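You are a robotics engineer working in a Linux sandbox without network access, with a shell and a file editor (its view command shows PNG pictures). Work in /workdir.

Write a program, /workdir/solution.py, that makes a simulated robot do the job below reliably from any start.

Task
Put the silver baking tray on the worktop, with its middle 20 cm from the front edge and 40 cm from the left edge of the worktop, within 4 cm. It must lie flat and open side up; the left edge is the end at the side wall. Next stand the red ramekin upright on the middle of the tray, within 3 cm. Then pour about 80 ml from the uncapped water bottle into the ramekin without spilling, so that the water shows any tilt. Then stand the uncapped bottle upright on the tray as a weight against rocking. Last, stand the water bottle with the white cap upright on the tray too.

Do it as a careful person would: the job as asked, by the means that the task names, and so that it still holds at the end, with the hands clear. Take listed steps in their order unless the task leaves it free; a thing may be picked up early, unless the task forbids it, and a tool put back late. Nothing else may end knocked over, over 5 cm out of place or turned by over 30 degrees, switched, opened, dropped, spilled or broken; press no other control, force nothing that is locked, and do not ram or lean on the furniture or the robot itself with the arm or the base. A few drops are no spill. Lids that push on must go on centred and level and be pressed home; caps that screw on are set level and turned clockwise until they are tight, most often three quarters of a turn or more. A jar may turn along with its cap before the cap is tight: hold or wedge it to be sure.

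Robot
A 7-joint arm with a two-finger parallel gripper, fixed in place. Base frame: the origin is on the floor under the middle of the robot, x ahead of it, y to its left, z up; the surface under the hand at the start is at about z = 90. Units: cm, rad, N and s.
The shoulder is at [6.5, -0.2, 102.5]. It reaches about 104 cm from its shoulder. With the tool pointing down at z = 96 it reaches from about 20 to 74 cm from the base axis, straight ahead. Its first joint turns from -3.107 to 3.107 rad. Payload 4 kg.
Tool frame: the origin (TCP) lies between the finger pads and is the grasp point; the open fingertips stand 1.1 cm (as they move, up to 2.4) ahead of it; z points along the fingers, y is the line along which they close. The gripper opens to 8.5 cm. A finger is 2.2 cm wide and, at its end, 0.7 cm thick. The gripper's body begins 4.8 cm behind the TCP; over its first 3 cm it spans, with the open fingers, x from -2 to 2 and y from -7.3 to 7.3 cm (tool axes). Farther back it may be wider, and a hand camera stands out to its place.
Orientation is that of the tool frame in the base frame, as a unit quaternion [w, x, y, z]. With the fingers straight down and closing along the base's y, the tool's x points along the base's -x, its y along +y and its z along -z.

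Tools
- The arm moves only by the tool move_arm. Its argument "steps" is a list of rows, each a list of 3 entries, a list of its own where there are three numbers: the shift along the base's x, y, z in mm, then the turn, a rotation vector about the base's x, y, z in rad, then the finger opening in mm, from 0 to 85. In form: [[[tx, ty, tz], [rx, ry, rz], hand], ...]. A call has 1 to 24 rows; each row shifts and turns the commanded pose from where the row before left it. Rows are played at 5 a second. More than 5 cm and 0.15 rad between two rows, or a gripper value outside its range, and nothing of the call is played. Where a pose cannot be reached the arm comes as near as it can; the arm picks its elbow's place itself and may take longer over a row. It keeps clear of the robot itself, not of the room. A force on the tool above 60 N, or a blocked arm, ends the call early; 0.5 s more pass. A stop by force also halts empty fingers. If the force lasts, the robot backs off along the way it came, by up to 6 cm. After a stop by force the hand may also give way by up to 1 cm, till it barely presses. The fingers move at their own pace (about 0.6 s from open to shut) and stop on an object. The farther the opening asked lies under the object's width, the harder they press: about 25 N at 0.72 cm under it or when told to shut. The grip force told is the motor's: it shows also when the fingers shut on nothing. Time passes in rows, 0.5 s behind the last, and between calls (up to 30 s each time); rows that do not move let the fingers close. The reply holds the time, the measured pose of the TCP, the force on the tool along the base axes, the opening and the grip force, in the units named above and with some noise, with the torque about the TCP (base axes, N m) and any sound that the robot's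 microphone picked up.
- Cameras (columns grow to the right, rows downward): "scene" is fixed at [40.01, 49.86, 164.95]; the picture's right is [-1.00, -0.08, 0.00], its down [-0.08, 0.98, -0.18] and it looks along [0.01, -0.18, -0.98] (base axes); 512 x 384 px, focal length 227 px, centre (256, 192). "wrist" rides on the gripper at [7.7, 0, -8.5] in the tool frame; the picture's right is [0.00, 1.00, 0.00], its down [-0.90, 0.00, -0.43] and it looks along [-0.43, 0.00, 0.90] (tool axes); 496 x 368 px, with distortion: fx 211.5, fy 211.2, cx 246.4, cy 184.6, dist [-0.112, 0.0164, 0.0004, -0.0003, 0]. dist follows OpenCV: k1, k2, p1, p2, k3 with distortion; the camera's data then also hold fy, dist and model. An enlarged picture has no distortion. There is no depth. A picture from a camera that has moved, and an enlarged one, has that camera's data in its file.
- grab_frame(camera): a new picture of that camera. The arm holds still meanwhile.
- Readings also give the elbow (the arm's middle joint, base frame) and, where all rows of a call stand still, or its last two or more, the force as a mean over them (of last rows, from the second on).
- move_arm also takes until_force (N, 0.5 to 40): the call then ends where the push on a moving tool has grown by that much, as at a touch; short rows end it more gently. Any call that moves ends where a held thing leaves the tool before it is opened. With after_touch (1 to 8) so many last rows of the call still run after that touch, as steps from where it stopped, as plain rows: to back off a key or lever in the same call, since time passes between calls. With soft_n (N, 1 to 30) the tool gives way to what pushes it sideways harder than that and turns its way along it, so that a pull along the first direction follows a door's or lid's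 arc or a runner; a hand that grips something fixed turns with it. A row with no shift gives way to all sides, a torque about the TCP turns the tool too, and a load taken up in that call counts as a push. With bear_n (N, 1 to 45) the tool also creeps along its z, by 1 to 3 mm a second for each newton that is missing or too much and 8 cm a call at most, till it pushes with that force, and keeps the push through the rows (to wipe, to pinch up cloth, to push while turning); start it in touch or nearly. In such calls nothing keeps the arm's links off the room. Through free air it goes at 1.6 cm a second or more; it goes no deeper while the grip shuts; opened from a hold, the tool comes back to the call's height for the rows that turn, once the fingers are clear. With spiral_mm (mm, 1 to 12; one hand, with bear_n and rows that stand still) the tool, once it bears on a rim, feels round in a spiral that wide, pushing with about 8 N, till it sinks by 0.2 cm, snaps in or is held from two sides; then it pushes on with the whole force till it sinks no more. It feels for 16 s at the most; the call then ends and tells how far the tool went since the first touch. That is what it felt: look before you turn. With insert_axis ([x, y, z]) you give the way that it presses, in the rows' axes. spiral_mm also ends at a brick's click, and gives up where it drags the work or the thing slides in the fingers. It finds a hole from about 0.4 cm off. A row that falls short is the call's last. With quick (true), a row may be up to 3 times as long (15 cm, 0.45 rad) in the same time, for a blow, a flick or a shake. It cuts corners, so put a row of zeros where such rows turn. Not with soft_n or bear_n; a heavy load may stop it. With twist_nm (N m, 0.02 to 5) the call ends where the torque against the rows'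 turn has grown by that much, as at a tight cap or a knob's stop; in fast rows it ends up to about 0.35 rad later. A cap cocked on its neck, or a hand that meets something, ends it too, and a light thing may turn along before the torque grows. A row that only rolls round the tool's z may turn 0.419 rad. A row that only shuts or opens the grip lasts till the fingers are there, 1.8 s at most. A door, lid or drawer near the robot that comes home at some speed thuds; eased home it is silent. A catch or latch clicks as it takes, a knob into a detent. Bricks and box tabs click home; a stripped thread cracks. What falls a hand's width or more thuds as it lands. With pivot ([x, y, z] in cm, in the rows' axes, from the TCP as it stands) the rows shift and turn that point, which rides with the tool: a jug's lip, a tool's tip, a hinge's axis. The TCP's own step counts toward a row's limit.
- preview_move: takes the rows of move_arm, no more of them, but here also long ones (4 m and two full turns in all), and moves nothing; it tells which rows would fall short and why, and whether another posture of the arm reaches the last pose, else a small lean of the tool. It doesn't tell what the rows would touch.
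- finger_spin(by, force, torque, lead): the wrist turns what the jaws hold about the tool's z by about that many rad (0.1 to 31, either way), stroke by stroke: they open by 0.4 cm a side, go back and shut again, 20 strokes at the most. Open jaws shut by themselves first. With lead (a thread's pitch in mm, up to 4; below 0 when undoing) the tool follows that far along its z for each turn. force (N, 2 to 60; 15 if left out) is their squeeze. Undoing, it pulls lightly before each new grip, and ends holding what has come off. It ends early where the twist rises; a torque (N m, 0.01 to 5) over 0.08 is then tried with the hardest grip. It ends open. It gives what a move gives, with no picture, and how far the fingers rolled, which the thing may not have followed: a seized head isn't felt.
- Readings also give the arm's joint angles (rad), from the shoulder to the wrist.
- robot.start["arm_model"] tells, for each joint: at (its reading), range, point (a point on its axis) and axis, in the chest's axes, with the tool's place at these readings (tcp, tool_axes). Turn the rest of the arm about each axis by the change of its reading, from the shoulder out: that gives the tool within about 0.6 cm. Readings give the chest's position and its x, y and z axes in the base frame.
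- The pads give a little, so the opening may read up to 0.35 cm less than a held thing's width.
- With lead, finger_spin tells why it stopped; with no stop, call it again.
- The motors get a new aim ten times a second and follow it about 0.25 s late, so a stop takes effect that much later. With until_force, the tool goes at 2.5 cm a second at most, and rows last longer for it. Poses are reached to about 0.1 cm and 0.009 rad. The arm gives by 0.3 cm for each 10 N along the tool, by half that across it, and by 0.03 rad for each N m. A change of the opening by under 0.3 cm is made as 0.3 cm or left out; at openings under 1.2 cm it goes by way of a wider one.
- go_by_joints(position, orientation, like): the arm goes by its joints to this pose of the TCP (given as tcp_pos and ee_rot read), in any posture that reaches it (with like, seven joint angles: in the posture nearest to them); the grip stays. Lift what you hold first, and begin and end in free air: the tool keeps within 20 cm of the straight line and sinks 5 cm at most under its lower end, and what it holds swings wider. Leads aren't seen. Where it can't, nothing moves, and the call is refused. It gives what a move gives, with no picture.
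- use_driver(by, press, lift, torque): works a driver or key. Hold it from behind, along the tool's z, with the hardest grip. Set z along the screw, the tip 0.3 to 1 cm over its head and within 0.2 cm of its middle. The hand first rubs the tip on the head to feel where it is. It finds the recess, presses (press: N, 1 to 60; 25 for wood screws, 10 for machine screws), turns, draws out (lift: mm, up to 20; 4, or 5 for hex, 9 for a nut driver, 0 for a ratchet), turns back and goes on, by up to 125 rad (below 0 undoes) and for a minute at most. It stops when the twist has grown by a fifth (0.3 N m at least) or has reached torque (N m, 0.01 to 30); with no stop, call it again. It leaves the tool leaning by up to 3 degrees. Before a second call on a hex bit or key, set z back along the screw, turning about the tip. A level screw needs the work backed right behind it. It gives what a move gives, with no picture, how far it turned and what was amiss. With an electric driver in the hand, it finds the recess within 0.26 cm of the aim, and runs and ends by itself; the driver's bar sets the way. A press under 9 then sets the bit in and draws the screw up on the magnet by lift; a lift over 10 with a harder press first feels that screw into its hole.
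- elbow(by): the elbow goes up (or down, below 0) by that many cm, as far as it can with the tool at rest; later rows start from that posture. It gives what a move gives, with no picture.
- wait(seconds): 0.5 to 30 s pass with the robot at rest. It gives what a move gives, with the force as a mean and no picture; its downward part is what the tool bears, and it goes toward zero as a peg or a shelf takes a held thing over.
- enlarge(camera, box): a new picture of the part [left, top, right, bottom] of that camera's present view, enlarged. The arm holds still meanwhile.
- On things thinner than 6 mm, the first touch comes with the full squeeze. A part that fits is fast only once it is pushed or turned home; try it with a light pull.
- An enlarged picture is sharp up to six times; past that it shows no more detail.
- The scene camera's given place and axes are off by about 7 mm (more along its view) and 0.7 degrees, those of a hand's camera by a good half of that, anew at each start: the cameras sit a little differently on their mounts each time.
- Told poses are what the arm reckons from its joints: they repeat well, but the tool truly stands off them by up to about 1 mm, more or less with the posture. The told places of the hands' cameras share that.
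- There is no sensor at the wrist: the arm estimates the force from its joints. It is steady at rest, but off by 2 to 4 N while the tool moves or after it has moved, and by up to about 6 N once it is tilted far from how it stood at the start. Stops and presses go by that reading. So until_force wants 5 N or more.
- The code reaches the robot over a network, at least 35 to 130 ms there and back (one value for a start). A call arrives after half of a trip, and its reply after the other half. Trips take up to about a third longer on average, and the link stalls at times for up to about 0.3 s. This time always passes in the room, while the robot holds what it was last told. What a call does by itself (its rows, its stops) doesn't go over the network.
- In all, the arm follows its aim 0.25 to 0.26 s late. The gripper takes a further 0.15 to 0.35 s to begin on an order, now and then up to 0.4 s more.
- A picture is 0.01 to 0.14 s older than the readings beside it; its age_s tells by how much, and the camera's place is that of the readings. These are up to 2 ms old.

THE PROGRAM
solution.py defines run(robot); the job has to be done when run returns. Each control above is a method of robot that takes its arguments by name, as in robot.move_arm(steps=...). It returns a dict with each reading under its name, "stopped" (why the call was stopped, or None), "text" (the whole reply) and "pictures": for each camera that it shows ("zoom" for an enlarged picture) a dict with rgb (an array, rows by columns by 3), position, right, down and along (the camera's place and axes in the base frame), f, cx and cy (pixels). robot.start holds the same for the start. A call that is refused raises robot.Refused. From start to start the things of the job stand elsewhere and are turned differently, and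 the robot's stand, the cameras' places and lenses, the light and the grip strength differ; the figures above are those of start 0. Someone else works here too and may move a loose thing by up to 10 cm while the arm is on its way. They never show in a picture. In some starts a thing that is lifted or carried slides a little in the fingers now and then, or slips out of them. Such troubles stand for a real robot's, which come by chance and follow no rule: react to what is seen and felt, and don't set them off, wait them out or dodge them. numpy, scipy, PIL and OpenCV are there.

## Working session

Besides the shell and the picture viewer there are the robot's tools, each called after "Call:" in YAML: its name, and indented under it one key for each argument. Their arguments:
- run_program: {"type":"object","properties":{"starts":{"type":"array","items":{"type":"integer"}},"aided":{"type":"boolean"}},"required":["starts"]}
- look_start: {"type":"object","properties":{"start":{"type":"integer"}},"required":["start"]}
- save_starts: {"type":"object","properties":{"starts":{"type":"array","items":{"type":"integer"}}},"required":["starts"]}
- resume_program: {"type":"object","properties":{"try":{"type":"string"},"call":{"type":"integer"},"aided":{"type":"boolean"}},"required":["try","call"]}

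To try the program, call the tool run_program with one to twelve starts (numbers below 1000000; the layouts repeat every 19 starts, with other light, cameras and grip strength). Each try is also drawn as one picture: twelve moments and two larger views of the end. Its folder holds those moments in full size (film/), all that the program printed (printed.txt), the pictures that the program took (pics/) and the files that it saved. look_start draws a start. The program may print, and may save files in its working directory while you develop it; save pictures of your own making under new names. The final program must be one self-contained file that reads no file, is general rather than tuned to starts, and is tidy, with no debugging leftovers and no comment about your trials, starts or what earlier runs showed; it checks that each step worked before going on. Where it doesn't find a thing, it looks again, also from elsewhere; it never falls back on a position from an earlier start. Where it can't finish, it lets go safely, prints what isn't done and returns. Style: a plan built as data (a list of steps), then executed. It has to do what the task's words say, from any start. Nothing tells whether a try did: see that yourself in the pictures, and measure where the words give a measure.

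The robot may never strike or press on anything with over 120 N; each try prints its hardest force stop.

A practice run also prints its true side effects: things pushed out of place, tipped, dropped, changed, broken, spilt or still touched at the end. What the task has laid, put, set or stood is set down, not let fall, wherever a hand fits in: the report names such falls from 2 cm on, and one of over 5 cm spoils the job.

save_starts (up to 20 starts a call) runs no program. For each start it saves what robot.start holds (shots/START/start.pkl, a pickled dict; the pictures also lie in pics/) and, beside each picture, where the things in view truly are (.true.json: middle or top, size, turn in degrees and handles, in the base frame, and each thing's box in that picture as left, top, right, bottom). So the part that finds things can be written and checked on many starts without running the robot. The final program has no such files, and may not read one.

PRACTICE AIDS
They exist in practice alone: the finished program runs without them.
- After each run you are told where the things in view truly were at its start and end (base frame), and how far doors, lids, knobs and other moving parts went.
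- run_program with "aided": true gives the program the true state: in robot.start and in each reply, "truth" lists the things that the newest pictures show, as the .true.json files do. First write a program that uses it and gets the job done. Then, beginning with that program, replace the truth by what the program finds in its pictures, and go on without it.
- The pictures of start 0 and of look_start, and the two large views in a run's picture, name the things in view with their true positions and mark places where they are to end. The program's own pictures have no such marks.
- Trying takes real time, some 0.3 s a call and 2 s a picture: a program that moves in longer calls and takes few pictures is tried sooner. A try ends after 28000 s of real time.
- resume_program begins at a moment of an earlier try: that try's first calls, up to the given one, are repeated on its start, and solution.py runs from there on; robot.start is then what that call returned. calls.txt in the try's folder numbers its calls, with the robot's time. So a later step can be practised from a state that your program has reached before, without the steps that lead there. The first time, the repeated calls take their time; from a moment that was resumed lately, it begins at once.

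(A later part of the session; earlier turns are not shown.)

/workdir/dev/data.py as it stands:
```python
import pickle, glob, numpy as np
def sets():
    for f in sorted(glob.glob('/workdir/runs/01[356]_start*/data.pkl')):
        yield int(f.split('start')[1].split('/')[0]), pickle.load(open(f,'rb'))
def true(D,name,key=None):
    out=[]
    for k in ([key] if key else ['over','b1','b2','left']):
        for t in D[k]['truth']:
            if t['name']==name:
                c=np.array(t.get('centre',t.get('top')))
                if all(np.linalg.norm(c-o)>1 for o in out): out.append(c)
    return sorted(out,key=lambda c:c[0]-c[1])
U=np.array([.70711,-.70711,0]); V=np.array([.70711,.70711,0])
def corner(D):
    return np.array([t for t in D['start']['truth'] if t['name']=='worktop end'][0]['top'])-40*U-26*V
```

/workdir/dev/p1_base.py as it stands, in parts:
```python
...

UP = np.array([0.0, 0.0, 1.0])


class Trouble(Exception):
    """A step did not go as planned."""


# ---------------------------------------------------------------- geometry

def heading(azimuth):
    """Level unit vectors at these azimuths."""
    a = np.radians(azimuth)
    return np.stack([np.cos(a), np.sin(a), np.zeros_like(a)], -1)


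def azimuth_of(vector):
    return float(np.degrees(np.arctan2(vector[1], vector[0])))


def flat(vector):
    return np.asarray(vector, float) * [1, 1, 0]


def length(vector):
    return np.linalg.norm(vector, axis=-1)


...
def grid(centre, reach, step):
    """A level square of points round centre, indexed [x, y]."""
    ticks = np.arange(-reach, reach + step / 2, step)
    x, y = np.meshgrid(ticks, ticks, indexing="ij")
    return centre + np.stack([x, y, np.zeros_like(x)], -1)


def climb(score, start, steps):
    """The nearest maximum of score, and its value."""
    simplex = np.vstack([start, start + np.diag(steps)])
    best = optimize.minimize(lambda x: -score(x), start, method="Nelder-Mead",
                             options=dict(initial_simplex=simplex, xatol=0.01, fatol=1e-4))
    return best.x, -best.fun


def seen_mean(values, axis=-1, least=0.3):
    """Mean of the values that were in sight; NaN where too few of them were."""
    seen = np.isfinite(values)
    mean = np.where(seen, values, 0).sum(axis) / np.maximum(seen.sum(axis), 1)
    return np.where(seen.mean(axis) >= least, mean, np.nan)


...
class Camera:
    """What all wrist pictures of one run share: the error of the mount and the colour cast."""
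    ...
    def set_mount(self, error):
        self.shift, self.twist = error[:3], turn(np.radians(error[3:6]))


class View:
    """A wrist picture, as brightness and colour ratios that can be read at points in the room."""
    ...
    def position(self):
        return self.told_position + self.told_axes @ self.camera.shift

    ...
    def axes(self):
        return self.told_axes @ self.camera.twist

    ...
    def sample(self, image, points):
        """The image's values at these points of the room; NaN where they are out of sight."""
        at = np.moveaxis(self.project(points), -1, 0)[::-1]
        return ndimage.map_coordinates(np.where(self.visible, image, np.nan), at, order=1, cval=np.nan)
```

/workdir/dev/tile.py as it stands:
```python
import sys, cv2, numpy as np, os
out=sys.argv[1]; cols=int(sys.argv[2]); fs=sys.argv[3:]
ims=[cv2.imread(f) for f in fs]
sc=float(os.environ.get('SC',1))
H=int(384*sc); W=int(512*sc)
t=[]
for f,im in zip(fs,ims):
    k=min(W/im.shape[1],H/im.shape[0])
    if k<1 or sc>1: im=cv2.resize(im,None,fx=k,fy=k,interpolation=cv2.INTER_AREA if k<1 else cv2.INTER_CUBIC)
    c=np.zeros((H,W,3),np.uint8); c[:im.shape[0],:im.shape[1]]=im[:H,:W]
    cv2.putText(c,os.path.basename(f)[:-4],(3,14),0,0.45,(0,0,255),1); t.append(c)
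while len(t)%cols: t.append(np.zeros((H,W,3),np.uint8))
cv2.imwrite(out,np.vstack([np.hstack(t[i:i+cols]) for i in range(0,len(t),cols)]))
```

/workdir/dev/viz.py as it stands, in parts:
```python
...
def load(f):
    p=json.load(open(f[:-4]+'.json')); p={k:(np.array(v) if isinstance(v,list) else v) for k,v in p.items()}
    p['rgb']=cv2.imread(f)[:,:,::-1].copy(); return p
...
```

View /workdir/dev/t.png

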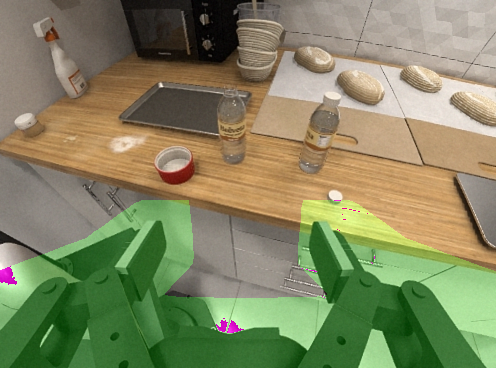

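```bash
cd /workdir; cat > dev/p2_find.py <<'E'
from p1_base import *  #DEV


# ---------------------------------------------------------------- finding things

def woodness(view):
    """1 on bare wood, 0 on anything grey."""
    return np.clip((view.red + view.yellow - 0.22) / 0.2, 0, 1)


def balance_colours(camera, views):
    """Take the colour cast from the grey parts of these views."""
    ratios = np.vstack([v.ratios[(v.visible > 0) & (v.light > 3.8) & (v.light < 5.45)] for v in views])
    warmth = ratios.sum(1)
    camera.cast = np.median(ratios[warmth < np.percentile(warmth, [10, 90]).mean() - 0.1], 0)


def grain_matches(views, plane):
    """Spots of wood grain that two views share, as (view, ray, other view, other ray)."""
    maps = []
    for view in views:
        grain = view.sample(view.light, plane)
        facing = (view.position - plane)[..., 2] / length(view.position - plane) > 0.4
        wood = facing & (view.sample(woodness(view), plane) > 0.5)
        grain = np.nan_to_num(grain)
        grain = ndimage.gaussian_filter(grain, 1) - ndimage.gaussian_filter(grain, 5)
        maps.append((np.clip(128 + 900 * grain, 0, 255).astype(np.uint8), ndimage.minimum_filter(wood, 15)))
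    for i, j in combinations(range(len(views)), 2):
        (one, wood_one), (other, wood_other) = maps[i], maps[j]
        spots = cv2.goodFeaturesToTrack(one, 120, 0.01, 9, mask=(wood_one & wood_other).astype(np.uint8), blockSize=13)
        if spots is None:
            continue
        found, there, _ = cv2.calcOpticalFlowPyrLK(one, other, spots, None, winSize=(21, 21), maxLevel=2)
        again, back, _ = cv2.calcOpticalFlowPyrLK(other, one, found, None, winSize=(21, 21), maxLevel=2)
        good = (there & back).ravel().astype(bool) & (length(again - spots).ravel() < 0.5)
        rays = []
        for view, cells in ((views[i], spots), (views[j], found)):
            row, column = cells[good, 0, 1:], cells[good, 0, :1]
            points = plane[0, 0] + row * (plane[1, 0] - plane[0, 0]) + column * (plane[0, 1] - plane[0, 0])
            rays += [view, (points - view.position) @ view.axes]
        yield rays


def calibrate(camera, views, middle):
    """Fit the camera's mount so that the views agree on the grain; returns the surface's height."""
    spread = np.array([0.5, 0.5, 0.6, 0.5, 0.5, 0.5, 0.2])
    error = np.zeros(7)

    def on_surface(view, rays, height):
        rays = rays @ view.axes.T
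        return (view.position + rays * (height - view.position[2]) / rays[:, 2:])[:, :2]

    def misfit(error, matches):
        camera.set_mount(error)
        height = middle[2] + error[6]
        gaps = [on_surface(a, ra, height) - on_surface(b, rb, height) for a, ra, b, rb in matches]
        return np.r_[np.concatenate(gaps).ravel() / 0.08, error / spread]

    for _ in range(2):
        matches = list(grain_matches(views, grid(middle + UP * error[6], 60, 0.25)))
        if sum(len(match[1]) for match in matches) < 30:
            break
        error = optimize.least_squares(misfit, error, loss="soft_l1", args=(matches,)).x
        camera.set_mount(error)
    camera.dbg = (sum(len(m[1]) for m in matches), np.median(np.abs(misfit(error, matches))) * .08, error)  #DEV
    return middle[2] + error[6]
E
cat > dev/c2.py <<'E'
import sys,time; sys.path.insert(0,'/workdir/dev')
from data import *; from p2_find import *
np.set_printoptions(precision=2,suppress=True,linewidth=200,floatmode='fixed',sign=' ')
for s,D in sets():
    o=[]
    for ks in(['over','left','b1'],['over','left','b1','b2','ram','tray'],['b2','high','ram','tray']):
        c=Camera(); vs=[View(D[k]['pic'],c) for k in ks]; balance_colours(c,[View(D[k]['pic'],c) for k in ('over','left','b1')])
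        t=time.time(); calibrate(c,vs,np.array([35,30,90.])); o.append('%d %.3f %s'%(c.dbg))
    print(s,' | '.join(o))
E
time python3 dev/c2.py
```

```text
38 111 0.034 [-0.13  0.41  1.33  0.19  0.09 -0.30 -0.08] | 188 0.055 [-0.11  0.14  1.12 -0.00  0.06 -0.44 -0.15] | 47 0.050 [-0.07 -0.03  1.21  0.20  0.14 -0.52  0.09]
39 112 0.077 [ 0.14 -0.09  0.54 -0.18  0.15  0.56  0.44] | 220 0.079 [ 0.03 -0.19  0.85 -0.16  0.11  0.06 -0.00] | 77 0.112 [-0.75 -0.38 -1.00 -2.06 -0.29 -0.92 -0.13]
40 123 0.062 [-0.18 -0.74 -0.47  0.25  0.36 -0.42 -0.04] | 236 0.091 [-0.07 -0.83 -0.51  0.03  0.31 -0.11  0.11] | 49 0.068 [ 0.12 -0.82 -0.42 -0.11 -0.00 -0.18  0.01]
41 115 0.080 [ 0.30 -0.28 -1.16 -0.01 -0.04  0.18  0.58] | 176 0.102 [ 0.31 -0.15 -0.36  0.05 -0.18 -0.17  0.05] | 27 0.092 [ 0.01  0.45 -0.28  0.03 -0.46 -0.04  0.06]
42 129 0.048 [ 0.67  0.13 -0.26 -0.13 -0.50  0.25  0.32] | 222 0.059 [ 0.67  0.05  0.08 -0.22 -0.58  0.06  0.05] | 54 0.069 [ 0.04  0.41 -0.06 -0.43 -0.55 -0.13  0.06]
43 117 0.070 [ 0.15  0.38  1.26 -0.12 -0.27  0.32 -0.44] | 186 0.088 [ 0.13  0.46  1.11  0.06 -0.26  0.20 -0.35] | 43 0.091 [-0.17  0.11  0.43 -0.14 -0.14  0.11 -0.01]
44 150 0.037 [ 0.15 -0.23 -0.33  0.16  0.08  0.75 -0.03] | 296 0.050 [ 0.13 -0.27 -0.21  0.17  0.04  0.53 -0.21] | 71 0.043 [-0.13 -0.06 -0.08  0.08  0.00  0.39 -0.05]
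45 127 0.040 [ 0.11 -0.32 -0.10 -0.17  0.16  0.31  0.40] | 216 0.049 [ 0.06 -0.33  0.25 -0.15  0.10 -0.03  0.05] | 48 0.044 [-0.09 -0.08  0.44 -0.10  0.15 -0.13 -0.00]
46 121 0.069 [-0.02 -0.15 -1.41 -0.06  0.02  0.65  1.03] | 253 0.078 [-0.10 -0.20 -0.68 -0.13 -0.06  0.18  0.32] | 60 0.068 [-0.45  0.26 -0.11 -0.19 -0.18  0.05 -0.02]
47 130 0.057 [-0.20  0.48  0.20  0.48 -0.15 -0.16 -0.23] | 225 0.065 [-0.18  0.34  0.01  0.35 -0.16 -0.07 -0.12] | 66 0.043 [-0.26  0.18 -0.03  0.21 -0.09 -0.12 -0.07]
48 142 0.030 [-0.07 -0.16 -0.23 -0.05 -0.22  0.54  0.14] | 298 0.042 [-0.04 -0.20 -0.10 -0.13 -0.27  0.53  0.06] | 83 0.036 [-0.24  0.04 -0.09 -0.10 -0.07  0.25 -0.01]
49 139 0.044 [-0.68  0.35  0.56 -0.17 -0.24  0.32 -0.01] | 265 0.056 [-0.69  0.32  0.74 -0.16 -0.27  0.11 -0.21] | 52 0.069 [-0.74  0.34  0.28 -0.30 -0.32 -0.10 -0.05]
50 133 0.058 [-0.24  0.33 -0.05  0.23  0.11  0.20  0.46] | 250 0.072 [-0.27  0.28  0.46  0.16  0.03 -0.08  0.04] | 55 0.077 [-0.53  0.34  0.14 -0.23  0.17 -0.48 -0.10]
51 94 0.041 [-0.05  0.03 -0.61  0.31  0.06  0.14 -0.01] | 178 0.055 [-0.05 -0.00 -0.52  0.31  0.02 -0.01 -0.15] | 53 0.065 [-0.13  0.09 -1.06  0.08  0.01 -0.09 -0.04]
52 128 0.064 [-0.41 -0.19  0.12  0.15  0.01 -0.34 -0.16] | 202 0.061 [-0.41 -0.20 -0.06  0.19  0.02 -0.35 -0.08] | 27 0.277 [ 0.00  0.00  0.00  0.00  0.00  0.00  0.00]
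53 124 0.040 [ 0.06  0.31  0.12 -0.32 -0.33  0.11  0.40] | 208 0.051 [ 0.02  0.25  0.43 -0.35 -0.39 -0.21  0.05] | 60 0.048 [ 0.09  0.76  0.71  0.02 -0.30 -0.11  0.11]
54 117 0.044 [-0.17 -0.14  1.05 -0.29  0.02  0.22 -0.06] | 210 0.059 [-0.22 -0.13  0.80 -0.17  0.08  0.10  0.02] | 60 0.064 [-0.17 -0.13  0.41 -0.32  0.12  0.10 -0.00]
55 143 0.070 [-0.06  0.22 -0.37 -0.09 -0.05  0.37  0.03] | 281 0.079 [-0.11  0.20 -0.35 -0.07 -0.02  0.28 -0.02] | 59 0.087 [-0.41 -0.42 -1.06 -1.02  0.20 -0.53 -0.37]
56 126 0.067 [ 0.52  0.18 -0.02  0.40 -0.05 -0.38 -0.08] | 243 0.068 [ 0.52  0.14 -0.19  0.36 -0.03 -0.31  0.03] | 62 0.080 [ 0.15  0.56 -0.32  0.31 -0.00 -0.32  0.08]
real	0m34.632s
user	0m32.542s
sys	0m3.990s
```

```bash
cd /workdir; cat > dev/c3.py <<'E'
import sys,time; sys.path.insert(0,'/workdir/dev')
from data import *; from p2_find import *
np.set_printoptions(precision=2,suppress=True,linewidth=200,floatmode='fixed',sign=' ')
for s,D in sets():
    ks=['over','left','b1','b2','ram','tray','high']
    c=Camera(); vs=[View(D[k]['pic'],c) for k in ks]; balance_colours(c,vs[:3])
    calibrate(c,vs,np.array([35,30,90.])); e0=c.dbg[2]
    M=list(grain_matches(vs,grid(np.array([35,30,90.]),60,.25)))
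    o=[]
    for free in ([],[7],[7,8],[7,8,9,10]):
        spread=np.array([.5,.5,.6,.5,.5,.5,.3]+[1e-3]*4); spread[free]=2
        def hit(v,r,e):
            sl=r[:,:2]/r[:,2:]; sl=sl*(1+e[7]/100+e[8]/100*(sl**2).sum(1,keepdims=True))+e[9:11]/100
            r=np.c_[sl,np.ones(len(sl))]@v.axes.T; return (v.position+r*(90+e[6]-v.position[2])/r[:,2:])[:,:2]
        def f(e):
            c.set_mount(e); return np.r_[np.concatenate([hit(a,ra,e)-hit(b,rb,e) for a,ra,b,rb in M]).ravel()/.06,e/spread]
        e=optimize.least_squares(f,np.r_[e0,0,0,0,0],loss='soft_l1').x; o.append('%.3f %s'%(np.median(abs(f(e)))*.06,e[[2,6]+free]))
    print(s,' | '.join(o))
E
time python3 dev/c3.py
```

```text
38 0.058 [ 1.16 -0.15] | 0.053 [ 0.55 -0.12 -1.11] | 0.051 [ 0.51 -0.12 -1.10 -0.13] | 0.050 [ 0.42 -0.10 -1.36 -0.08 -0.29  0.13]
39 0.088 [ 0.54  0.18] | 0.086 [ 0.60  0.17  0.12] | 0.087 [ 0.63  0.17  0.11  0.10] | 0.089 [ 0.86  0.06  0.39  0.03  0.11  0.46]
40 0.096 [-0.65  0.26] | 0.098 [-0.56  0.25  0.18] | 0.097 [-0.53  0.25  0.18  0.05] | 0.097 [-0.30  0.17  0.32  0.11 -0.19  0.35]
41 0.113 [-0.28  0.02] | 0.112 [-0.21  0.01  0.14] | 0.114 [-0.20  0.01  0.14  0.05] | 0.108 [-0.87  0.21 -1.19  0.39 -1.11 -0.58]
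42 0.068 [ 0.20 -0.01] | 0.067 [ 0.27 -0.02  0.14] | 0.068 [ 0.37 -0.05  0.08  0.28] | 0.062 [ 0.28 -0.07 -0.25  0.28 -0.35  0.29]
43 0.085 [ 0.81 -0.17] | 0.088 [ 0.57 -0.14 -0.44] | 0.085 [ 0.38 -0.11 -0.52 -0.39] | 0.086 [ 0.51 -0.13 -0.24 -0.41  0.25 -0.06]
44 0.050 [-0.18 -0.24] | 0.051 [-0.03 -0.25  0.26] | 0.052 [-0.13 -0.24  0.21 -0.13] | 0.049 [-0.04 -0.21  0.20 -0.04 -0.34  0.05]
45 0.052 [ 0.36  0.01] | 0.049 [ 0.54 -0.01  0.33] | 0.049 [ 0.61 -0.03  0.28  0.23] | 0.050 [ 0.59 -0.05  0.15  0.23 -0.16  0.19]
46 0.080 [-0.36  0.13] | 0.077 [-0.48  0.14 -0.22] | 0.078 [-0.23  0.10 -0.03  0.30] | 0.078 [-0.16  0.10 -0.06  0.37 -0.20  0.14]
47 0.057 [ 0.04 -0.16] | 0.055 [-0.22 -0.14 -0.48] | 0.057 [-0.31 -0.13 -0.47 -0.18] | 0.057 [-0.36 -0.06 -0.64 -0.10 -0.40 -0.06]
48 0.065 [-0.14  0.13] | 0.064 [-0.15  0.13 -0.03] | 0.055 [-0.01  0.08 -0.15  0.47] | 0.053 [ 0.17 -0.02  0.09  0.37  0.16  0.36]
49 0.068 [ 0.43  0.04] | 0.068 [ 0.29  0.05 -0.26] | 0.063 [ 0.43  0.02 -0.20  0.23] | 0.060 [ 0.60 -0.06  0.13  0.13  0.28  0.17]
50 0.074 [ 0.41  0.06] | 0.074 [ 0.40  0.06 -0.03] | 0.074 [ 0.54  0.03  0.01  0.30] | 0.074 [ 0.53  0.02 -0.08  0.31 -0.09  0.08]
51 0.074 [-0.73 -0.01] | 0.071 [-0.56 -0.02  0.32] | 0.071 [-0.57 -0.02  0.32 -0.01] | 0.067 [-0.43 -0.09  0.53 -0.06  0.15  0.29]
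52 0.073 [-0.23  0.05] | 0.072 [-0.49  0.06 -0.49] | 0.073 [-0.47  0.06 -0.50  0.04] | 0.069 [-0.16 -0.05  0.01 -0.02  0.28  0.48]
53 0.054 [ 0.34  0.14] | 0.055 [ 0.19  0.16 -0.29] | 0.052 [ 0.27  0.14 -0.27  0.16] | 0.053 [ 0.22  0.16 -0.46  0.17 -0.27  0.08]
54 0.071 [ 0.52  0.21] | 0.072 [ 0.22  0.23 -0.58] | 0.071 [ 0.18  0.23 -0.60 -0.04] | 0.069 [ 0.43  0.10 -0.11 -0.17  0.45  0.28]
55 0.093 [-0.61  0.15] | 0.091 [-0.85  0.16 -0.46] | 0.090 [-0.73  0.14 -0.49  0.26] | 0.086 [-0.27 -0.06  0.14  0.13  0.31  0.72]
56 0.080 [-0.22  0.04] | 0.080 [-0.22  0.04 -0.00] | 0.078 [-0.18  0.03 -0.01  0.10] | 0.075 [-0.06 -0.04  0.08  0.07 -0.05  0.37]
real	0m34.663s
user	0m34.833s
sys	0m4.094s
```

```bash
cd /workdir; cat >> dev/p2_find.py <<'E'


def mosaic(views, feature, plane):
    """A feature of the pictures laid onto a level plane."""
    return seen_mean(np.array([view.sample(feature(view), plane) for view in views]), 0, least=1e-6)


def edge_votes(wood, plane, azimuth):
    """Offsets along this azimuth, and for how many cm bare wood begins at each of them."""
    normal, cell = heading(azimuth), length(plane[1, 0] - plane[0, 0])
    rise = np.nan_to_num(np.dstack(np.gradient(wood))) @ normal[:2]
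    edge = np.abs(rise) > 0.1
    votes, bounds = np.histogram(plane[edge] @ normal, np.arange(-120, 120, 0.25), weights=rise[edge] * cell)
    return bounds[:-1] + 0.125, np.convolve(votes, np.hanning(11), "same")


def find_front_edge(views, middle):
    """The direction into the worktop and the front edge's distance from the robot, or None."""
    plane = grid(middle, 70, 0.5)
    wood = mosaic(views, woodness, plane)

    def best_line(azimuth):
        offsets, votes = edge_votes(wood, plane, azimuth)
        k = np.argmax(np.where(offsets > 10, votes, 0))
        return votes[k], azimuth, offsets[k]

    rough = max(map(best_line, azimuth_of(middle) + np.arange(-100, 100, 1.5)))[1]
    extent, azimuth, offset = max(map(best_line, rough + np.arange(-1.5, 1.5, 0.1)))
    return (heading(azimuth), offset) if extent > 25 else None


def find_left_edge(views, middle, inward, front):
    """The left edge's offset along the front edge, or None: wood begins, and none lies beyond."""
    plane, along = grid(middle, 90, 0.5), np.cross(inward, UP)
    wood = mosaic(views, woodness, plane)
    wood[np.abs(plane @ inward - front - 16) > 15] = np.nan
    offsets, votes = edge_votes(wood, plane, azimuth_of(along))
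    first_wood = np.percentile((plane @ along)[wood > 0.5], 1)
    k = np.argmax(np.where(np.abs(offsets - first_wood) < 3, votes, 0))
    return offsets[k] if votes[k] > 10 else None


def tray_outline(azimuth, margin):
    """Points along the straight parts of the tray's rim, moved outward by margin."""
    along, across = heading(azimuth), heading(azimuth + 90)
    half_length, half_width = TRAY_LENGTH / 2, TRAY_WIDTH / 2
    sides = [(along, half_length, across, half_width), (across, half_width, along, half_length)]
    return np.vstack([np.arange(2 - reach, reach - 1.9)[:, None] * run + sign * (out + margin) * normal
                      for run, reach, normal, out in sides for sign in (1, -1)])


def find_tray(views, near, reach):
    """The tray's middle (at the height of near) and its long side's azimuth, or None."""
    rim = near + UP * TRAY_HEIGHT
    plane = grid(rim, reach + 26, 1.0)
    wood = np.nan_to_num(mosaic(views, woodness, plane), nan=0.4).astype(np.float32)
    guesses = []
    for azimuth in np.arange(0.0, 180.0, 3.0):
        kernel = np.zeros((53, 53), np.float32)
        for margin, sign in ((1.2, 1), (-1.2, -1)):
            cells = np.round(tray_outline(azimuth, margin)[:, :2] + 26).astype(int)
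            np.add.at(kernel, tuple(cells.T), sign)
        fit = cv2.matchTemplate(wood, kernel, cv2.TM_CCORR)
        i, j = np.unravel_index(fit.argmax(), fit.shape)
        guesses.append((fit[i, j], *plane[i + 26, j + 26, :2], azimuth))
    maps = [(view, woodness(view)) for view in views]

    def contrast(pose, margin):
        outside, inside = (np.r_[pose[:2], rim[2]] + tray_outline(pose[2], m) for m in (margin, -margin))
        steps = [view.sample(image, outside) - view.sample(image, inside) for view, image in maps]
        return np.nan_to_num(seen_mean(seen_mean(np.array(steps), 0, least=1e-6), least=0.5))

    pose, _ = climb(lambda p: contrast(p, 0.6) + contrast(p, 0.3) + contrast(p, 0.15),
                    np.array(max(guesses)[1:]), [0.7, 0.7, 2])
    find_tray.dbg = contrast(pose, 0.8)  #DEV
    return (np.r_[pose[:2], near[2]], pose[2]) if contrast(pose, 0.8) > 0.55 else None


def find_ramekin(views, near, reach):
    """The foot of an upright ramekin that stands at the height of near, or None."""
    circle = heading(np.arange(0.0, 360.0, 7.5))
    maps = [(view, np.clip(view.red - view.yellow, 0, 0.8)) for view in views]

    def ring(middles, radius):
        points = middles[..., None, :] + radius * circle
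        return seen_mean(np.array([view.sample(image, points) for view, image in maps]), 0, least=1e-6)

    def contrast(middles):
        """Red on the rim's outer edge, and none within it nor beyond it."""
        rim = np.sqrt(ring(middles, RAMEKIN_RADIUS - 0.1))
        within, beyond = ring(middles, RAMEKIN_RADIUS - 0.9), ring(middles, RAMEKIN_RADIUS + 0.6)
        return np.nan_to_num(seen_mean(rim - 2 * within - 0.3 * beyond, least=0.45))

    plane = grid(near + UP * RAMEKIN_HEIGHT, reach, 1.0)
    redness = np.nan_to_num([view.sample(image, plane) for view, image in maps]).max(0)
    guesses = plane[ndimage.maximum_filter(redness, 11) > 0.3]
    if not len(guesses):
        return None
    guesses = guesses[np.argsort(-contrast(guesses))[:6]]
    guesses = np.vstack([grid(guess, 0.6, 0.3).reshape(-1, 3) for guess in guesses])
    guess = guesses[contrast(guesses).argmax()]
    spot, score = climb(lambda p: contrast(np.r_[p, guess[2]]), guess[:2], [0.2, 0.2])
    find_ramekin.dbg = score  #DEV
    return np.r_[spot, near[2]] if score > 0.2 else None
E
python3 - <<'E'
import re
s=open('/workdir/dev/p1_base.py').read()
s=s.replace('''UP = np.array([0.0, 0.0, 1.0])
''','''UP = np.array([0.0, 0.0, 1.0])

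# The things
TRAY_LENGTH, TRAY_WIDTH, TRAY_HEIGHT, TRAY_FLOOR = 39.0, 27.0, 1.8, 0.4
RAMEKIN_RADIUS, RAMEKIN_HEIGHT = 4.5, 4.6
BOTTLE_HEIGHT = 19.3
BOTTLE_PROFILE = np.array([(0.0, 2.6), (0.8, 3.05), (14.0, 3.05), (15.0, 2.9), (16.0, 2.55), (17.0, 2.0),
                           (17.7, 1.45), (18.1, 1.25), (19.3, 1.25)])     # (height, radius)
''')
open('/workdir/dev/p1_base.py','w').write(s)
E
cat > dev/cal.py <<'E'
# cached calibrations for offline tests
import sys,os,pickle; sys.path.insert(0,'/workdir/dev')
from data import *; from p2_find import *
np.set_printoptions(precision=2,suppress=True,linewidth=200,floatmode='fixed',sign=' ')
_f='/workdir/dev/cal.pkl'; _C=pickle.load(open(_f,'rb')) if os.path.exists(_f) else {}
def cam(s,D):
    c=Camera(); vs=[View(D[k]['pic'],c) for k in ['over','left','b1','b2','ram','tray']]; balance_colours(c,vs[:3])
    if s not in _C: calibrate(c,vs,np.array([35,30,90.])); _C[s]=c.dbg[2]; pickle.dump(_C,open(_f,'wb'))
    c.set_mount(_C[s]); return c
E
cat > dev/c4.py <<'E'
import time; from cal import *
for s,D in sets():
    c=cam(s,D); v={k:View(D[k]['pic'],c) for k in('over','left','b1','ram','tray')}; m=np.array([30,30,90.]); C=corner(D); t=time.time()
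    n,f=find_front_edge([v['over']],m); l=find_left_edge([v['over'],v['left']],m,n,f); cc=n*f+np.cross(n,UP)*l
    t1=time.time(); tr,az=find_tray([v['over'],v['left']],m,45); T=[x for x in D['start']['truth'] if x['name']=='baking tray'][0]; sc=find_tray.dbg; t2=time.time()
    rk=true(D,'ramekin')[0]; o=''
    for ks in(['over'],['b1'],['ram'],['over','left','b1']):
        r=find_ramekin([v[k] for k in ks],m,45); o+=' %s %.2f'%(None if r is None else (r-rk)[:2],find_ramekin.dbg)
    print(s,'%.2f'%(azimuth_of(n)-45),(cc-C)[:2],'tray',(tr-T['centre'])[:2],'%.1f %.2f'%(az-180-T['yaw'],sc),'ram',o,'t %.1f %.1f %.1f'%(t1-t,t2-t1,time.time()-t2))
E
cd dev; time python3 c4.py
```

```text
38 0.10 [ 0.39 -0.37] tray [-0.38 -0.13] 0.0 0.97 ram  [-0.16  0.07] 0.40 [-0.24 -0.30] 0.26 [-0.18 -0.14] 0.60 [-0.18  0.02] 0.34 t 0.3 0.2 0.1
39 0.00 [ 0.34 -0.24] tray [-0.01 -0.29] -179.5 0.96 ram  None 0.10 [ 0.06 -0.19] 0.29 [ 0.11 -0.00] 0.63 [ 0.03 -0.05] 0.40 t 0.3 0.2 0.1
40 0.20 [ 34.19  34.34] tray [-0.09 -0.08] -0.1 0.99 ram  None 0.04 [ 0.08  0.04] 0.31 [-0.13  0.15] 0.61 [ 0.08  0.04] 0.33 t 0.2 0.2 0.1
41 0.30 [-0.35  0.02] tray [-0.10 -0.03] -180.2 1.00 ram  None 0.33 [ 0.12 -0.06] 0.23 [-0.09  0.28] 0.53 [ 0.09  0.15] 0.32 t 0.2 0.2 0.1
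42 0.00 [ 0.02  0.15] tray [-0.04 -0.09] 0.1 1.00 ram  None 0.32 [ 0.03  0.09] 0.25 [-0.04  0.12] 0.63 [ 0.00  0.12] 0.35 t 0.3 0.2 0.1
43 0.00 [ 0.87 -0.70] tray [ 0.22 -0.74] -0.3 0.87 ram  None 0.35 [ 0.01 -0.64] 0.22 None 0.14 [-0.08 -0.01] 0.31 t 0.3 0.2 0.1
44 0.00 [ 0.34 -0.24] tray [-0.06 -0.31] -0.2 1.00 ram  [ 0.01  0.00] 0.41 [ 0.02 -0.27] 0.32 [ 0.07 -0.06] 0.65 [-0.00 -0.09] 0.37 t 0.3 0.1 0.1
45 0.00 [ 0.02  0.15] tray [-0.10 -0.21] 0.1 1.00 ram  [-0.09  0.20] 0.39 [-0.04 -0.07] 0.26 [-0.09  0.14] 0.62 [-0.09  0.07] 0.37 t 0.3 0.2 0.1
46 0.40 [ 34.00  34.55] tray [ 0.09 -0.04] -0.2 0.99 ram  None 0.37 [ 0.12  0.03] 0.29 [-0.08  0.47] 0.55 [ 0.12  0.03] 0.29 t 0.2 0.2 0.1
47 0.30 [ 0.18 -0.51] tray [-0.29 -0.30] -0.1 1.00 ram  None 0.29 [-0.17 -0.27] 0.26 [-0.11 -0.14] 0.54 [-0.15 -0.06] 0.33 t 0.3 0.2 0.1
48 -0.20 [ 0.23  0.23] tray [-0.04 -0.29] 0.1 0.88 ram  None 0.08 [-0.02 -0.17] 0.31 [-0.01  0.07] 0.68 [-0.03 -0.09] 0.40 t 0.3 0.2 0.1
49 0.00 [ 0.55 -0.35] tray [-0.16 -0.36] -0.3 0.98 ram  [-0.20 -0.01] 0.49 [-0.20 -0.51] 0.30 [ 0.01 -0.29] 0.65 [-0.20 -0.26] 0.39 t 0.3 0.2 0.1
50 -0.20 [ 0.21  0.18] tray [ 0.03 -0.33] -179.9 1.00 ram  [-0.11  0.04] 0.43 [-0.05 -0.11] 0.26 [ 0.08  0.06] 0.67 [-0.09 -0.02] 0.38 t 0.3 0.2 0.1
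51 -0.30 [ 0.75 -0.09] tray [-0.06 -0.44] 0.2 0.96 ram  None 0.38 [ 0.14 -0.48] 0.28 [ 0.17 -0.22] 0.62 [ 0.05 -0.05] 0.36 t 0.3 0.2 0.1
52 0.00 [ 0.55 -0.38] tray [-0.20 -0.54] -0.2 1.00 ram  None 0.36 [-0.17 -0.51] 0.21 None 0.21 [-0.21 -0.16] 0.29 t 0.3 0.2 0.1
53 0.00 [-0.02  0.12] tray [ 0.03 -0.08] 0.1 0.99 ram  [ 0.03  0.14] 0.46 [ 0.02 -0.03] 0.31 [ 0.03  0.02] 0.67 [ 0.02  0.04] 0.42 t 0.3 0.2 0.1
54 0.60 [ 34.25  33.02] tray [-0.20 -0.54] 0.0 1.00 ram  [-0.12  0.01] 0.46 [-0.12 -0.34] 0.30 [ 0.00 -0.31] 0.62 [-0.19 -0.07] 0.40 t 0.3 0.2 0.2
55 0.30 [-0.12 -0.43] tray [-0.34 -0.14] 0.0 0.97 ram  [-0.35  0.09] 0.39 [-0.29 -0.15] 0.30 [-0.11 -0.09] 0.56 [-0.27 -0.01] 0.36 t 0.3 0.2 0.1
56 0.00 [-0.02 -0.24] tray [-0.21 -0.46] 0.3 0.99 ram  None 0.36 [-0.10 -0.27] 0.29 [-0.00 -0.11] 0.63 [-0.11 -0.15] 0.40 t 0.3 0.2 0.1
real	0m27.797s
user	0m26.677s
sys	0m2.305s
```

```bash
cd /workdir/dev; python3 - <<'E'
s=open('p2_find.py').read()
a=s.index('def edge_votes'); b=s.index('def tray_outline')
s=s[:a]+'''def outer_edge(wood, plane, azimuth):
    """The line across this azimuth at which the wood begins: (its length in sight, azimuth, offset)."""
    normal, cell = heading(azimuth), length(plane[1, 0] - plane[0, 0])
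    offsets = plane @ normal
    rise = np.nan_to_num(np.dstack(np.gradient(wood))) @ normal[:2]
    near_first_wood = np.abs(offsets - np.percentile(offsets[wood > 0.5], 2)) < 5
    votes, bounds = np.histogram(offsets[near_first_wood], np.arange(-150, 150, 0.25),
                                 weights=rise[near_first_wood] * cell)
    votes = np.convolve(votes, np.hanning(11), "same")
    return votes.max(), azimuth, bounds[votes.argmax()] + 0.125


def find_front_edge(views, middle):
    """The direction into the worktop and the front edge's distance from the robot, or None."""
    plane = grid(middle, 70, 0.5)
    wood = mosaic(views, woodness, plane)
    if (wood > 0.5).sum() < 2000:
        return None
    lines = [outer_edge(wood, plane, a) for a in azimuth_of(middle) + np.arange(-90, 90, 1.5)]
    rough = max(lines, key=lambda line: line[0] * (line[2] > 10))[1]
    extent, azimuth, offset = max(outer_edge(wood, plane, a) for a in rough + np.arange(-1.5, 1.5, 0.1))
    return (heading(azimuth), offset) if extent > 30 else None


def find_left_edge(views, middle, inward, front):
    """The left edge's offset along the front edge, or None."""
    plane = grid(middle, 90, 0.5)
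    wood = mosaic(views, woodness, plane)
    wood[np.abs(plane @ inward - front - 16) > 15] = np.nan
    extent, _, offset = outer_edge(wood, plane, azimuth_of(inward) - 90)
    return offset if extent > 12 else None


'''+s[b:]
a=s.index('    plane = grid(near + UP * RAMEKIN_HEIGHT'); b=s.index('    spot, score = climb(lambda p: contrast(np.r_')
s=s[:a]+'''    plane = grid(near + UP * RAMEKIN_HEIGHT, reach, 0.35)
    redness = np.nan_to_num([view.sample(image, plane) for view, image in maps]).max(0)
    guesses = plane[ndimage.maximum_filter(redness, 27) > 0.25]
    if not len(guesses):
        return None
    guess = guesses[contrast(guesses).argmax()]
'''+s[b:]
open('p2_find.py','w').write(s)
E
time python3 c4.py | cut -c1-170; cd ..; python3 dev/tile.py dev/t.png 3 runs/015_start4[036]/pics/004_wrist.png runs/015_start43/pics/010_wrist.png runs/016_start52/pics/01[01]_wrist.png
```

```text
38 0.10 [ 0.39 -0.37] tray [-0.38 -0.13] 0.0 0.97 ram  [-0.16  0.07] 0.40 [-0.24 -0.30] 0.26 [-0.18 -0.14] 0.60 [-0.18  0.02] 0.34 t 0.3 0.3 0.5
39 0.00 [ 0.34 -0.24] tray [-0.01 -0.29] -179.5 0.96 ram  None 0.19 [ 0.06 -0.20] 0.29 [ 0.11 -0.00] 0.63 [ 0.03 -0.05] 0.40 t 0.4 0.2 0.5Traceback (most recent call last):
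  File "/workdir/dev/c4.py", line 4, in <module>
    n,f=find_front_edge([v['over']],m); l=find_left_edge([v['over'],v['left']],m,n,f); cc=n*f+np.cross(n,UP)*l
    ^^^
TypeError: cannot unpack non-iterable NoneType object

real	0m3.099s
user	0m3.047s
sys	0m0.228s
```

View /workdir/dev/t.png

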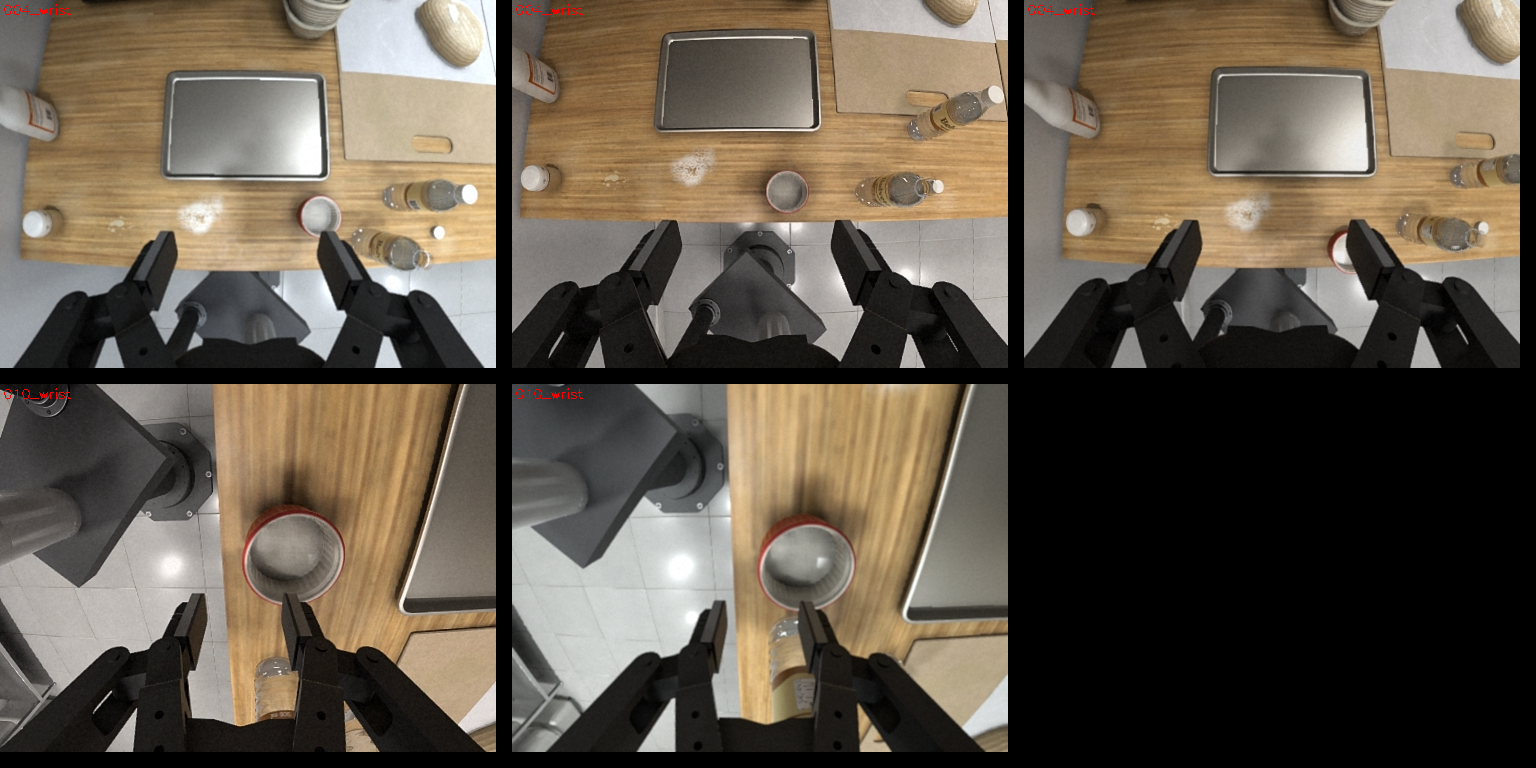

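```bash
cd /workdir/dev; python3 - <<'E'
s=open('p2_find.py').read()
a=s.index('    def contrast(middles):'); b=s.index('    plane = grid(near + UP * RAMEKIN_HEIGHT')
s=s[:a]+'''    def contrast(middles, slack):
        """Red on the rim's outer edge, and none within it nor beyond it."""
        rim = np.sqrt(np.max([ring(middles, RAMEKIN_RADIUS - 0.1 + s) for s in slack], 0))
        within, beyond = ring(middles, RAMEKIN_RADIUS - 0.9), ring(middles, RAMEKIN_RADIUS + 0.6)
        return np.nan_to_num(seen_mean(rim - 2 * within - 0.3 * beyond, least=0.45))

'''+s[b:]
a=s.index('    guess = guesses[contrast(guesses).argmax()]')
s=s[:a]+'''    guess = guesses[contrast(guesses, (-0.2, 0, 0.2)).argmax()]
    fit, score = climb(lambda p: contrast(np.r_[p[:2], guess[2]], [np.clip(p[2], -0.25, 0.25)]),
                       np.r_[guess[:2], 0], [0.15, 0.15, 0.1])
    find_ramekin.dbg = score  #DEV
    return np.r_[fit[:2], near[2]] if score > 0.2 else None
'''
open('p2_find.py','w').write(s)
s=open('c4.py').read()
s=s.replace("n,f=find_front_edge([v['over']],m);","n0=find_front_edge([View(D['start']['pictures']['wrist'],c)],np.r_[D['start']['tcp_pos'][:2],90]); print('%s'%(n0 and '%.1f %.1f'%(azimuth_of(n0[0]),n0[1]-C@V)),end=' '); n,f=find_front_edge([v['over'],v['left'],v['ram']],m);")
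open('c4.py','w').write(s)
E
time python3 c4.py | cut -c1-170
cat > c5.py <<'E'
from cal import *
rows=[]
for s,D in list(sets())[:12]:
    c=cam(s,D); B=true(D,'water bottle'); t=[]
    for k in('over','b1','b2','high','pre','near'):
        v=View(D[k]['pic'],c)
        for b in B[:2 if k in('over','b1','b2') else 1]:
            b=b*[1,1,0]+[0,0,90]; to=flat(v.position-b); to/=length(to); side=np.cross(UP,to)
            h=np.arange(21,-1,-.15)[:,None]; x=np.arange(-4.2,4.2,.15)[None]; r=np.interp(h,*BOTTLE_PROFILE.T)
            P=b+h[...,None]*UP+x[...,None]*side+np.sqrt(np.maximum(r*r-x*x,0))[...,None]*to
            t.append(np.nan_to_num(np.dstack([v.sample(D[k]['pic']['rgb'][...,i].astype('f'),P) for i in(2,1,0)])).astype(np.uint8))
    rows.append(np.hstack(t))
cv2.imwrite('t.png',np.vstack([np.hstack(rows[i:i+3]) for i in range(0,12,3)]))
E
python3 c5.py
```

```text
45.4 -1.9 38 0.00 [ 0.51 -0.34] tray [-0.38 -0.13] 0.0 0.97 ram  [-0.15  0.08] 0.40 [-0.21 -0.23] 0.27 [-0.25 -0.09] 0.67 [-0.17  0.02] 0.34 t 0.6 0.2 0.6
45.0 0.1 39 0.10 [ 0.23 -0.27] tray [-0.01 -0.29] -179.5 0.96 ram  [ 0.46  0.49] 0.24 [ 0.05 -0.17] 0.29 [ 0.07 -0.00] 0.64 [ 0.04 -0.06] 0.42 t 0.6 0.2 0.8
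45.0 -0.6 40 0.00 [ 0.05  0.18] tray [-0.09 -0.08] -0.1 0.99 ram  None 0.04 [ 0.11  0.03] 0.32 [-0.12  0.14] 0.61 [ 0.00  0.12] 0.37 t 0.6 0.2 0.8
45.0 0.1 41 0.30 [-0.35  0.02] tray [-0.10 -0.03] -180.2 1.00 ram  [ 0.10  0.15] 0.41 [ 0.14  0.03] 0.23 [-0.15  0.26] 0.53 [ 0.08  0.13] 0.34 t 0.6 0.2 0.7
44.9 0.1 42 0.00 [ 0.02  0.15] tray [-0.04 -0.09] 0.1 1.00 ram  [ 0.02  0.15] 0.38 [ 0.04  0.13] 0.25 [-0.04  0.12] 0.63 [ 0.01  0.12] 0.35 t 0.6 0.2 0.6
45.4 -1.1 43 0.00 [ 0.87 -0.70] tray [ 0.22 -0.74] -0.3 0.87 ram  None 0.35 [ 0.06 -0.57] 0.22 [ 0.23 -0.39] 0.67 [-0.08 -0.01] 0.31 t 0.6 0.2 0.7
44.7 0.3 44 -0.10 [ 0.45 -0.21] tray [-0.06 -0.31] -0.2 1.00 ram  [ 0.00  0.02] 0.41 [ 0.04 -0.28] 0.32 [ 0.05 -0.05] 0.68 [-0.01 -0.09] 0.37 t 0.6 0.2 0.8
44.9 -0.4 45 0.00 [ 0.02  0.15] tray [-0.10 -0.21] 0.1 1.00 ram  [-0.15  0.14] 0.40 [-0.03 -0.06] 0.26 [-0.06  0.13] 0.63 [-0.07  0.04] 0.38 t 0.6 0.2 0.5
45.0 -0.2 46 0.00 [-0.37  0.50] tray [ 0.09 -0.04] -0.2 0.99 ram  None 0.38 [ 0.10  0.03] 0.30 [ 0.02  0.42] 0.63 [ 0.10  0.03] 0.30 t 0.6 0.2 0.6
44.9 0.3 47 0.10 [ 0.40 -0.44] tray [-0.29 -0.30] -0.1 1.00 ram  None 0.30 [-0.17 -0.30] 0.26 [-0.17 -0.09] 0.63 [-0.16 -0.09] 0.35 t 0.6 0.2 0.6
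45.5 0.1 48 -0.10 [ 0.13  0.21] tray [-0.04 -0.29] 0.1 0.88 ram  [-0.14 -0.03] 0.43 [-0.03 -0.17] 0.31 [ 0.01  0.06] 0.69 [-0.04 -0.09] 0.41 t 0.7 0.2 0.7
45.1 -1.4 49 0.00 [ 0.55 -0.35] tray [-0.16 -0.36] -0.3 0.98 ram  [-0.20  0.01] 0.49 [-0.21 -0.51] 0.30 [-0.01 -0.26] 0.71 [-0.18 -0.26] 0.41 t 0.6 0.2 0.9
45.0 0.3 50 -0.10 [ 0.27 -0.03] tray [ 0.03 -0.33] -179.9 1.00 ram  [-0.13 -0.00] 0.43 [-0.04 -0.11] 0.26 [ 0.07  0.07] 0.67 [-0.08 -0.02] 0.39 t 0.7 0.2 0.7
45.0 0.1 51 -0.20 [ 0.81 -0.30] tray [-0.06 -0.44] 0.2 0.96 ram  None 0.39 [ 0.15 -0.46] 0.28 [ 0.13 -0.22] 0.63 [ 0.04 -0.12] 0.37 t 0.6 0.2 0.6
44.7 0.1 52 0.00 [ 0.55 -0.38] tray [-0.20 -0.54] -0.2 1.00 ram  [-0.22 -0.04] 0.35 [-0.17 -0.51] 0.21 [-0.04 -0.35] 0.59 [-0.22 -0.30] 0.30 t 0.6 0.2 0.6
45.1 -0.4 53 0.10 [-0.13  0.08] tray [ 0.03 -0.08] 0.1 0.99 ram  [ 0.00  0.17] 0.46 [ 0.02 -0.04] 0.31 [ 0.02  0.03] 0.67 [ 0.02  0.03] 0.42 t 0.6 0.2 0.8
44.7 0.2 54 0.00 [ 0.23 -0.35] tray [-0.20 -0.54] 0.0 1.00 ram  [-0.07 -0.04] 0.47 [-0.12 -0.34] 0.30 [-0.03 -0.29] 0.64 [-0.13 -0.05] 0.40 t 0.6 0.2 0.8
45.6 0.1 55 0.10 [-0.08 -0.20] tray [-0.34 -0.14] 0.0 0.97 ram  [-0.35  0.08] 0.39 [-0.30 -0.14] 0.30 [-0.19 -0.05] 0.62 [-0.28  0.01] 0.36 t 0.6 0.3 0.7
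45.2 -0.4 56 0.00 [-0.02 -0.24] tray [-0.21 -0.46] 0.3 0.99 ram  [-0.04 -0.11] 0.47 [-0.11 -0.31] 0.29 [-0.00 -0.11] 0.63 [-0.10 -0.17] 0.41 t 0.6 0.3 0.7
real	0m29.458s
user	0m28.376s
sys	0m1.256s
```

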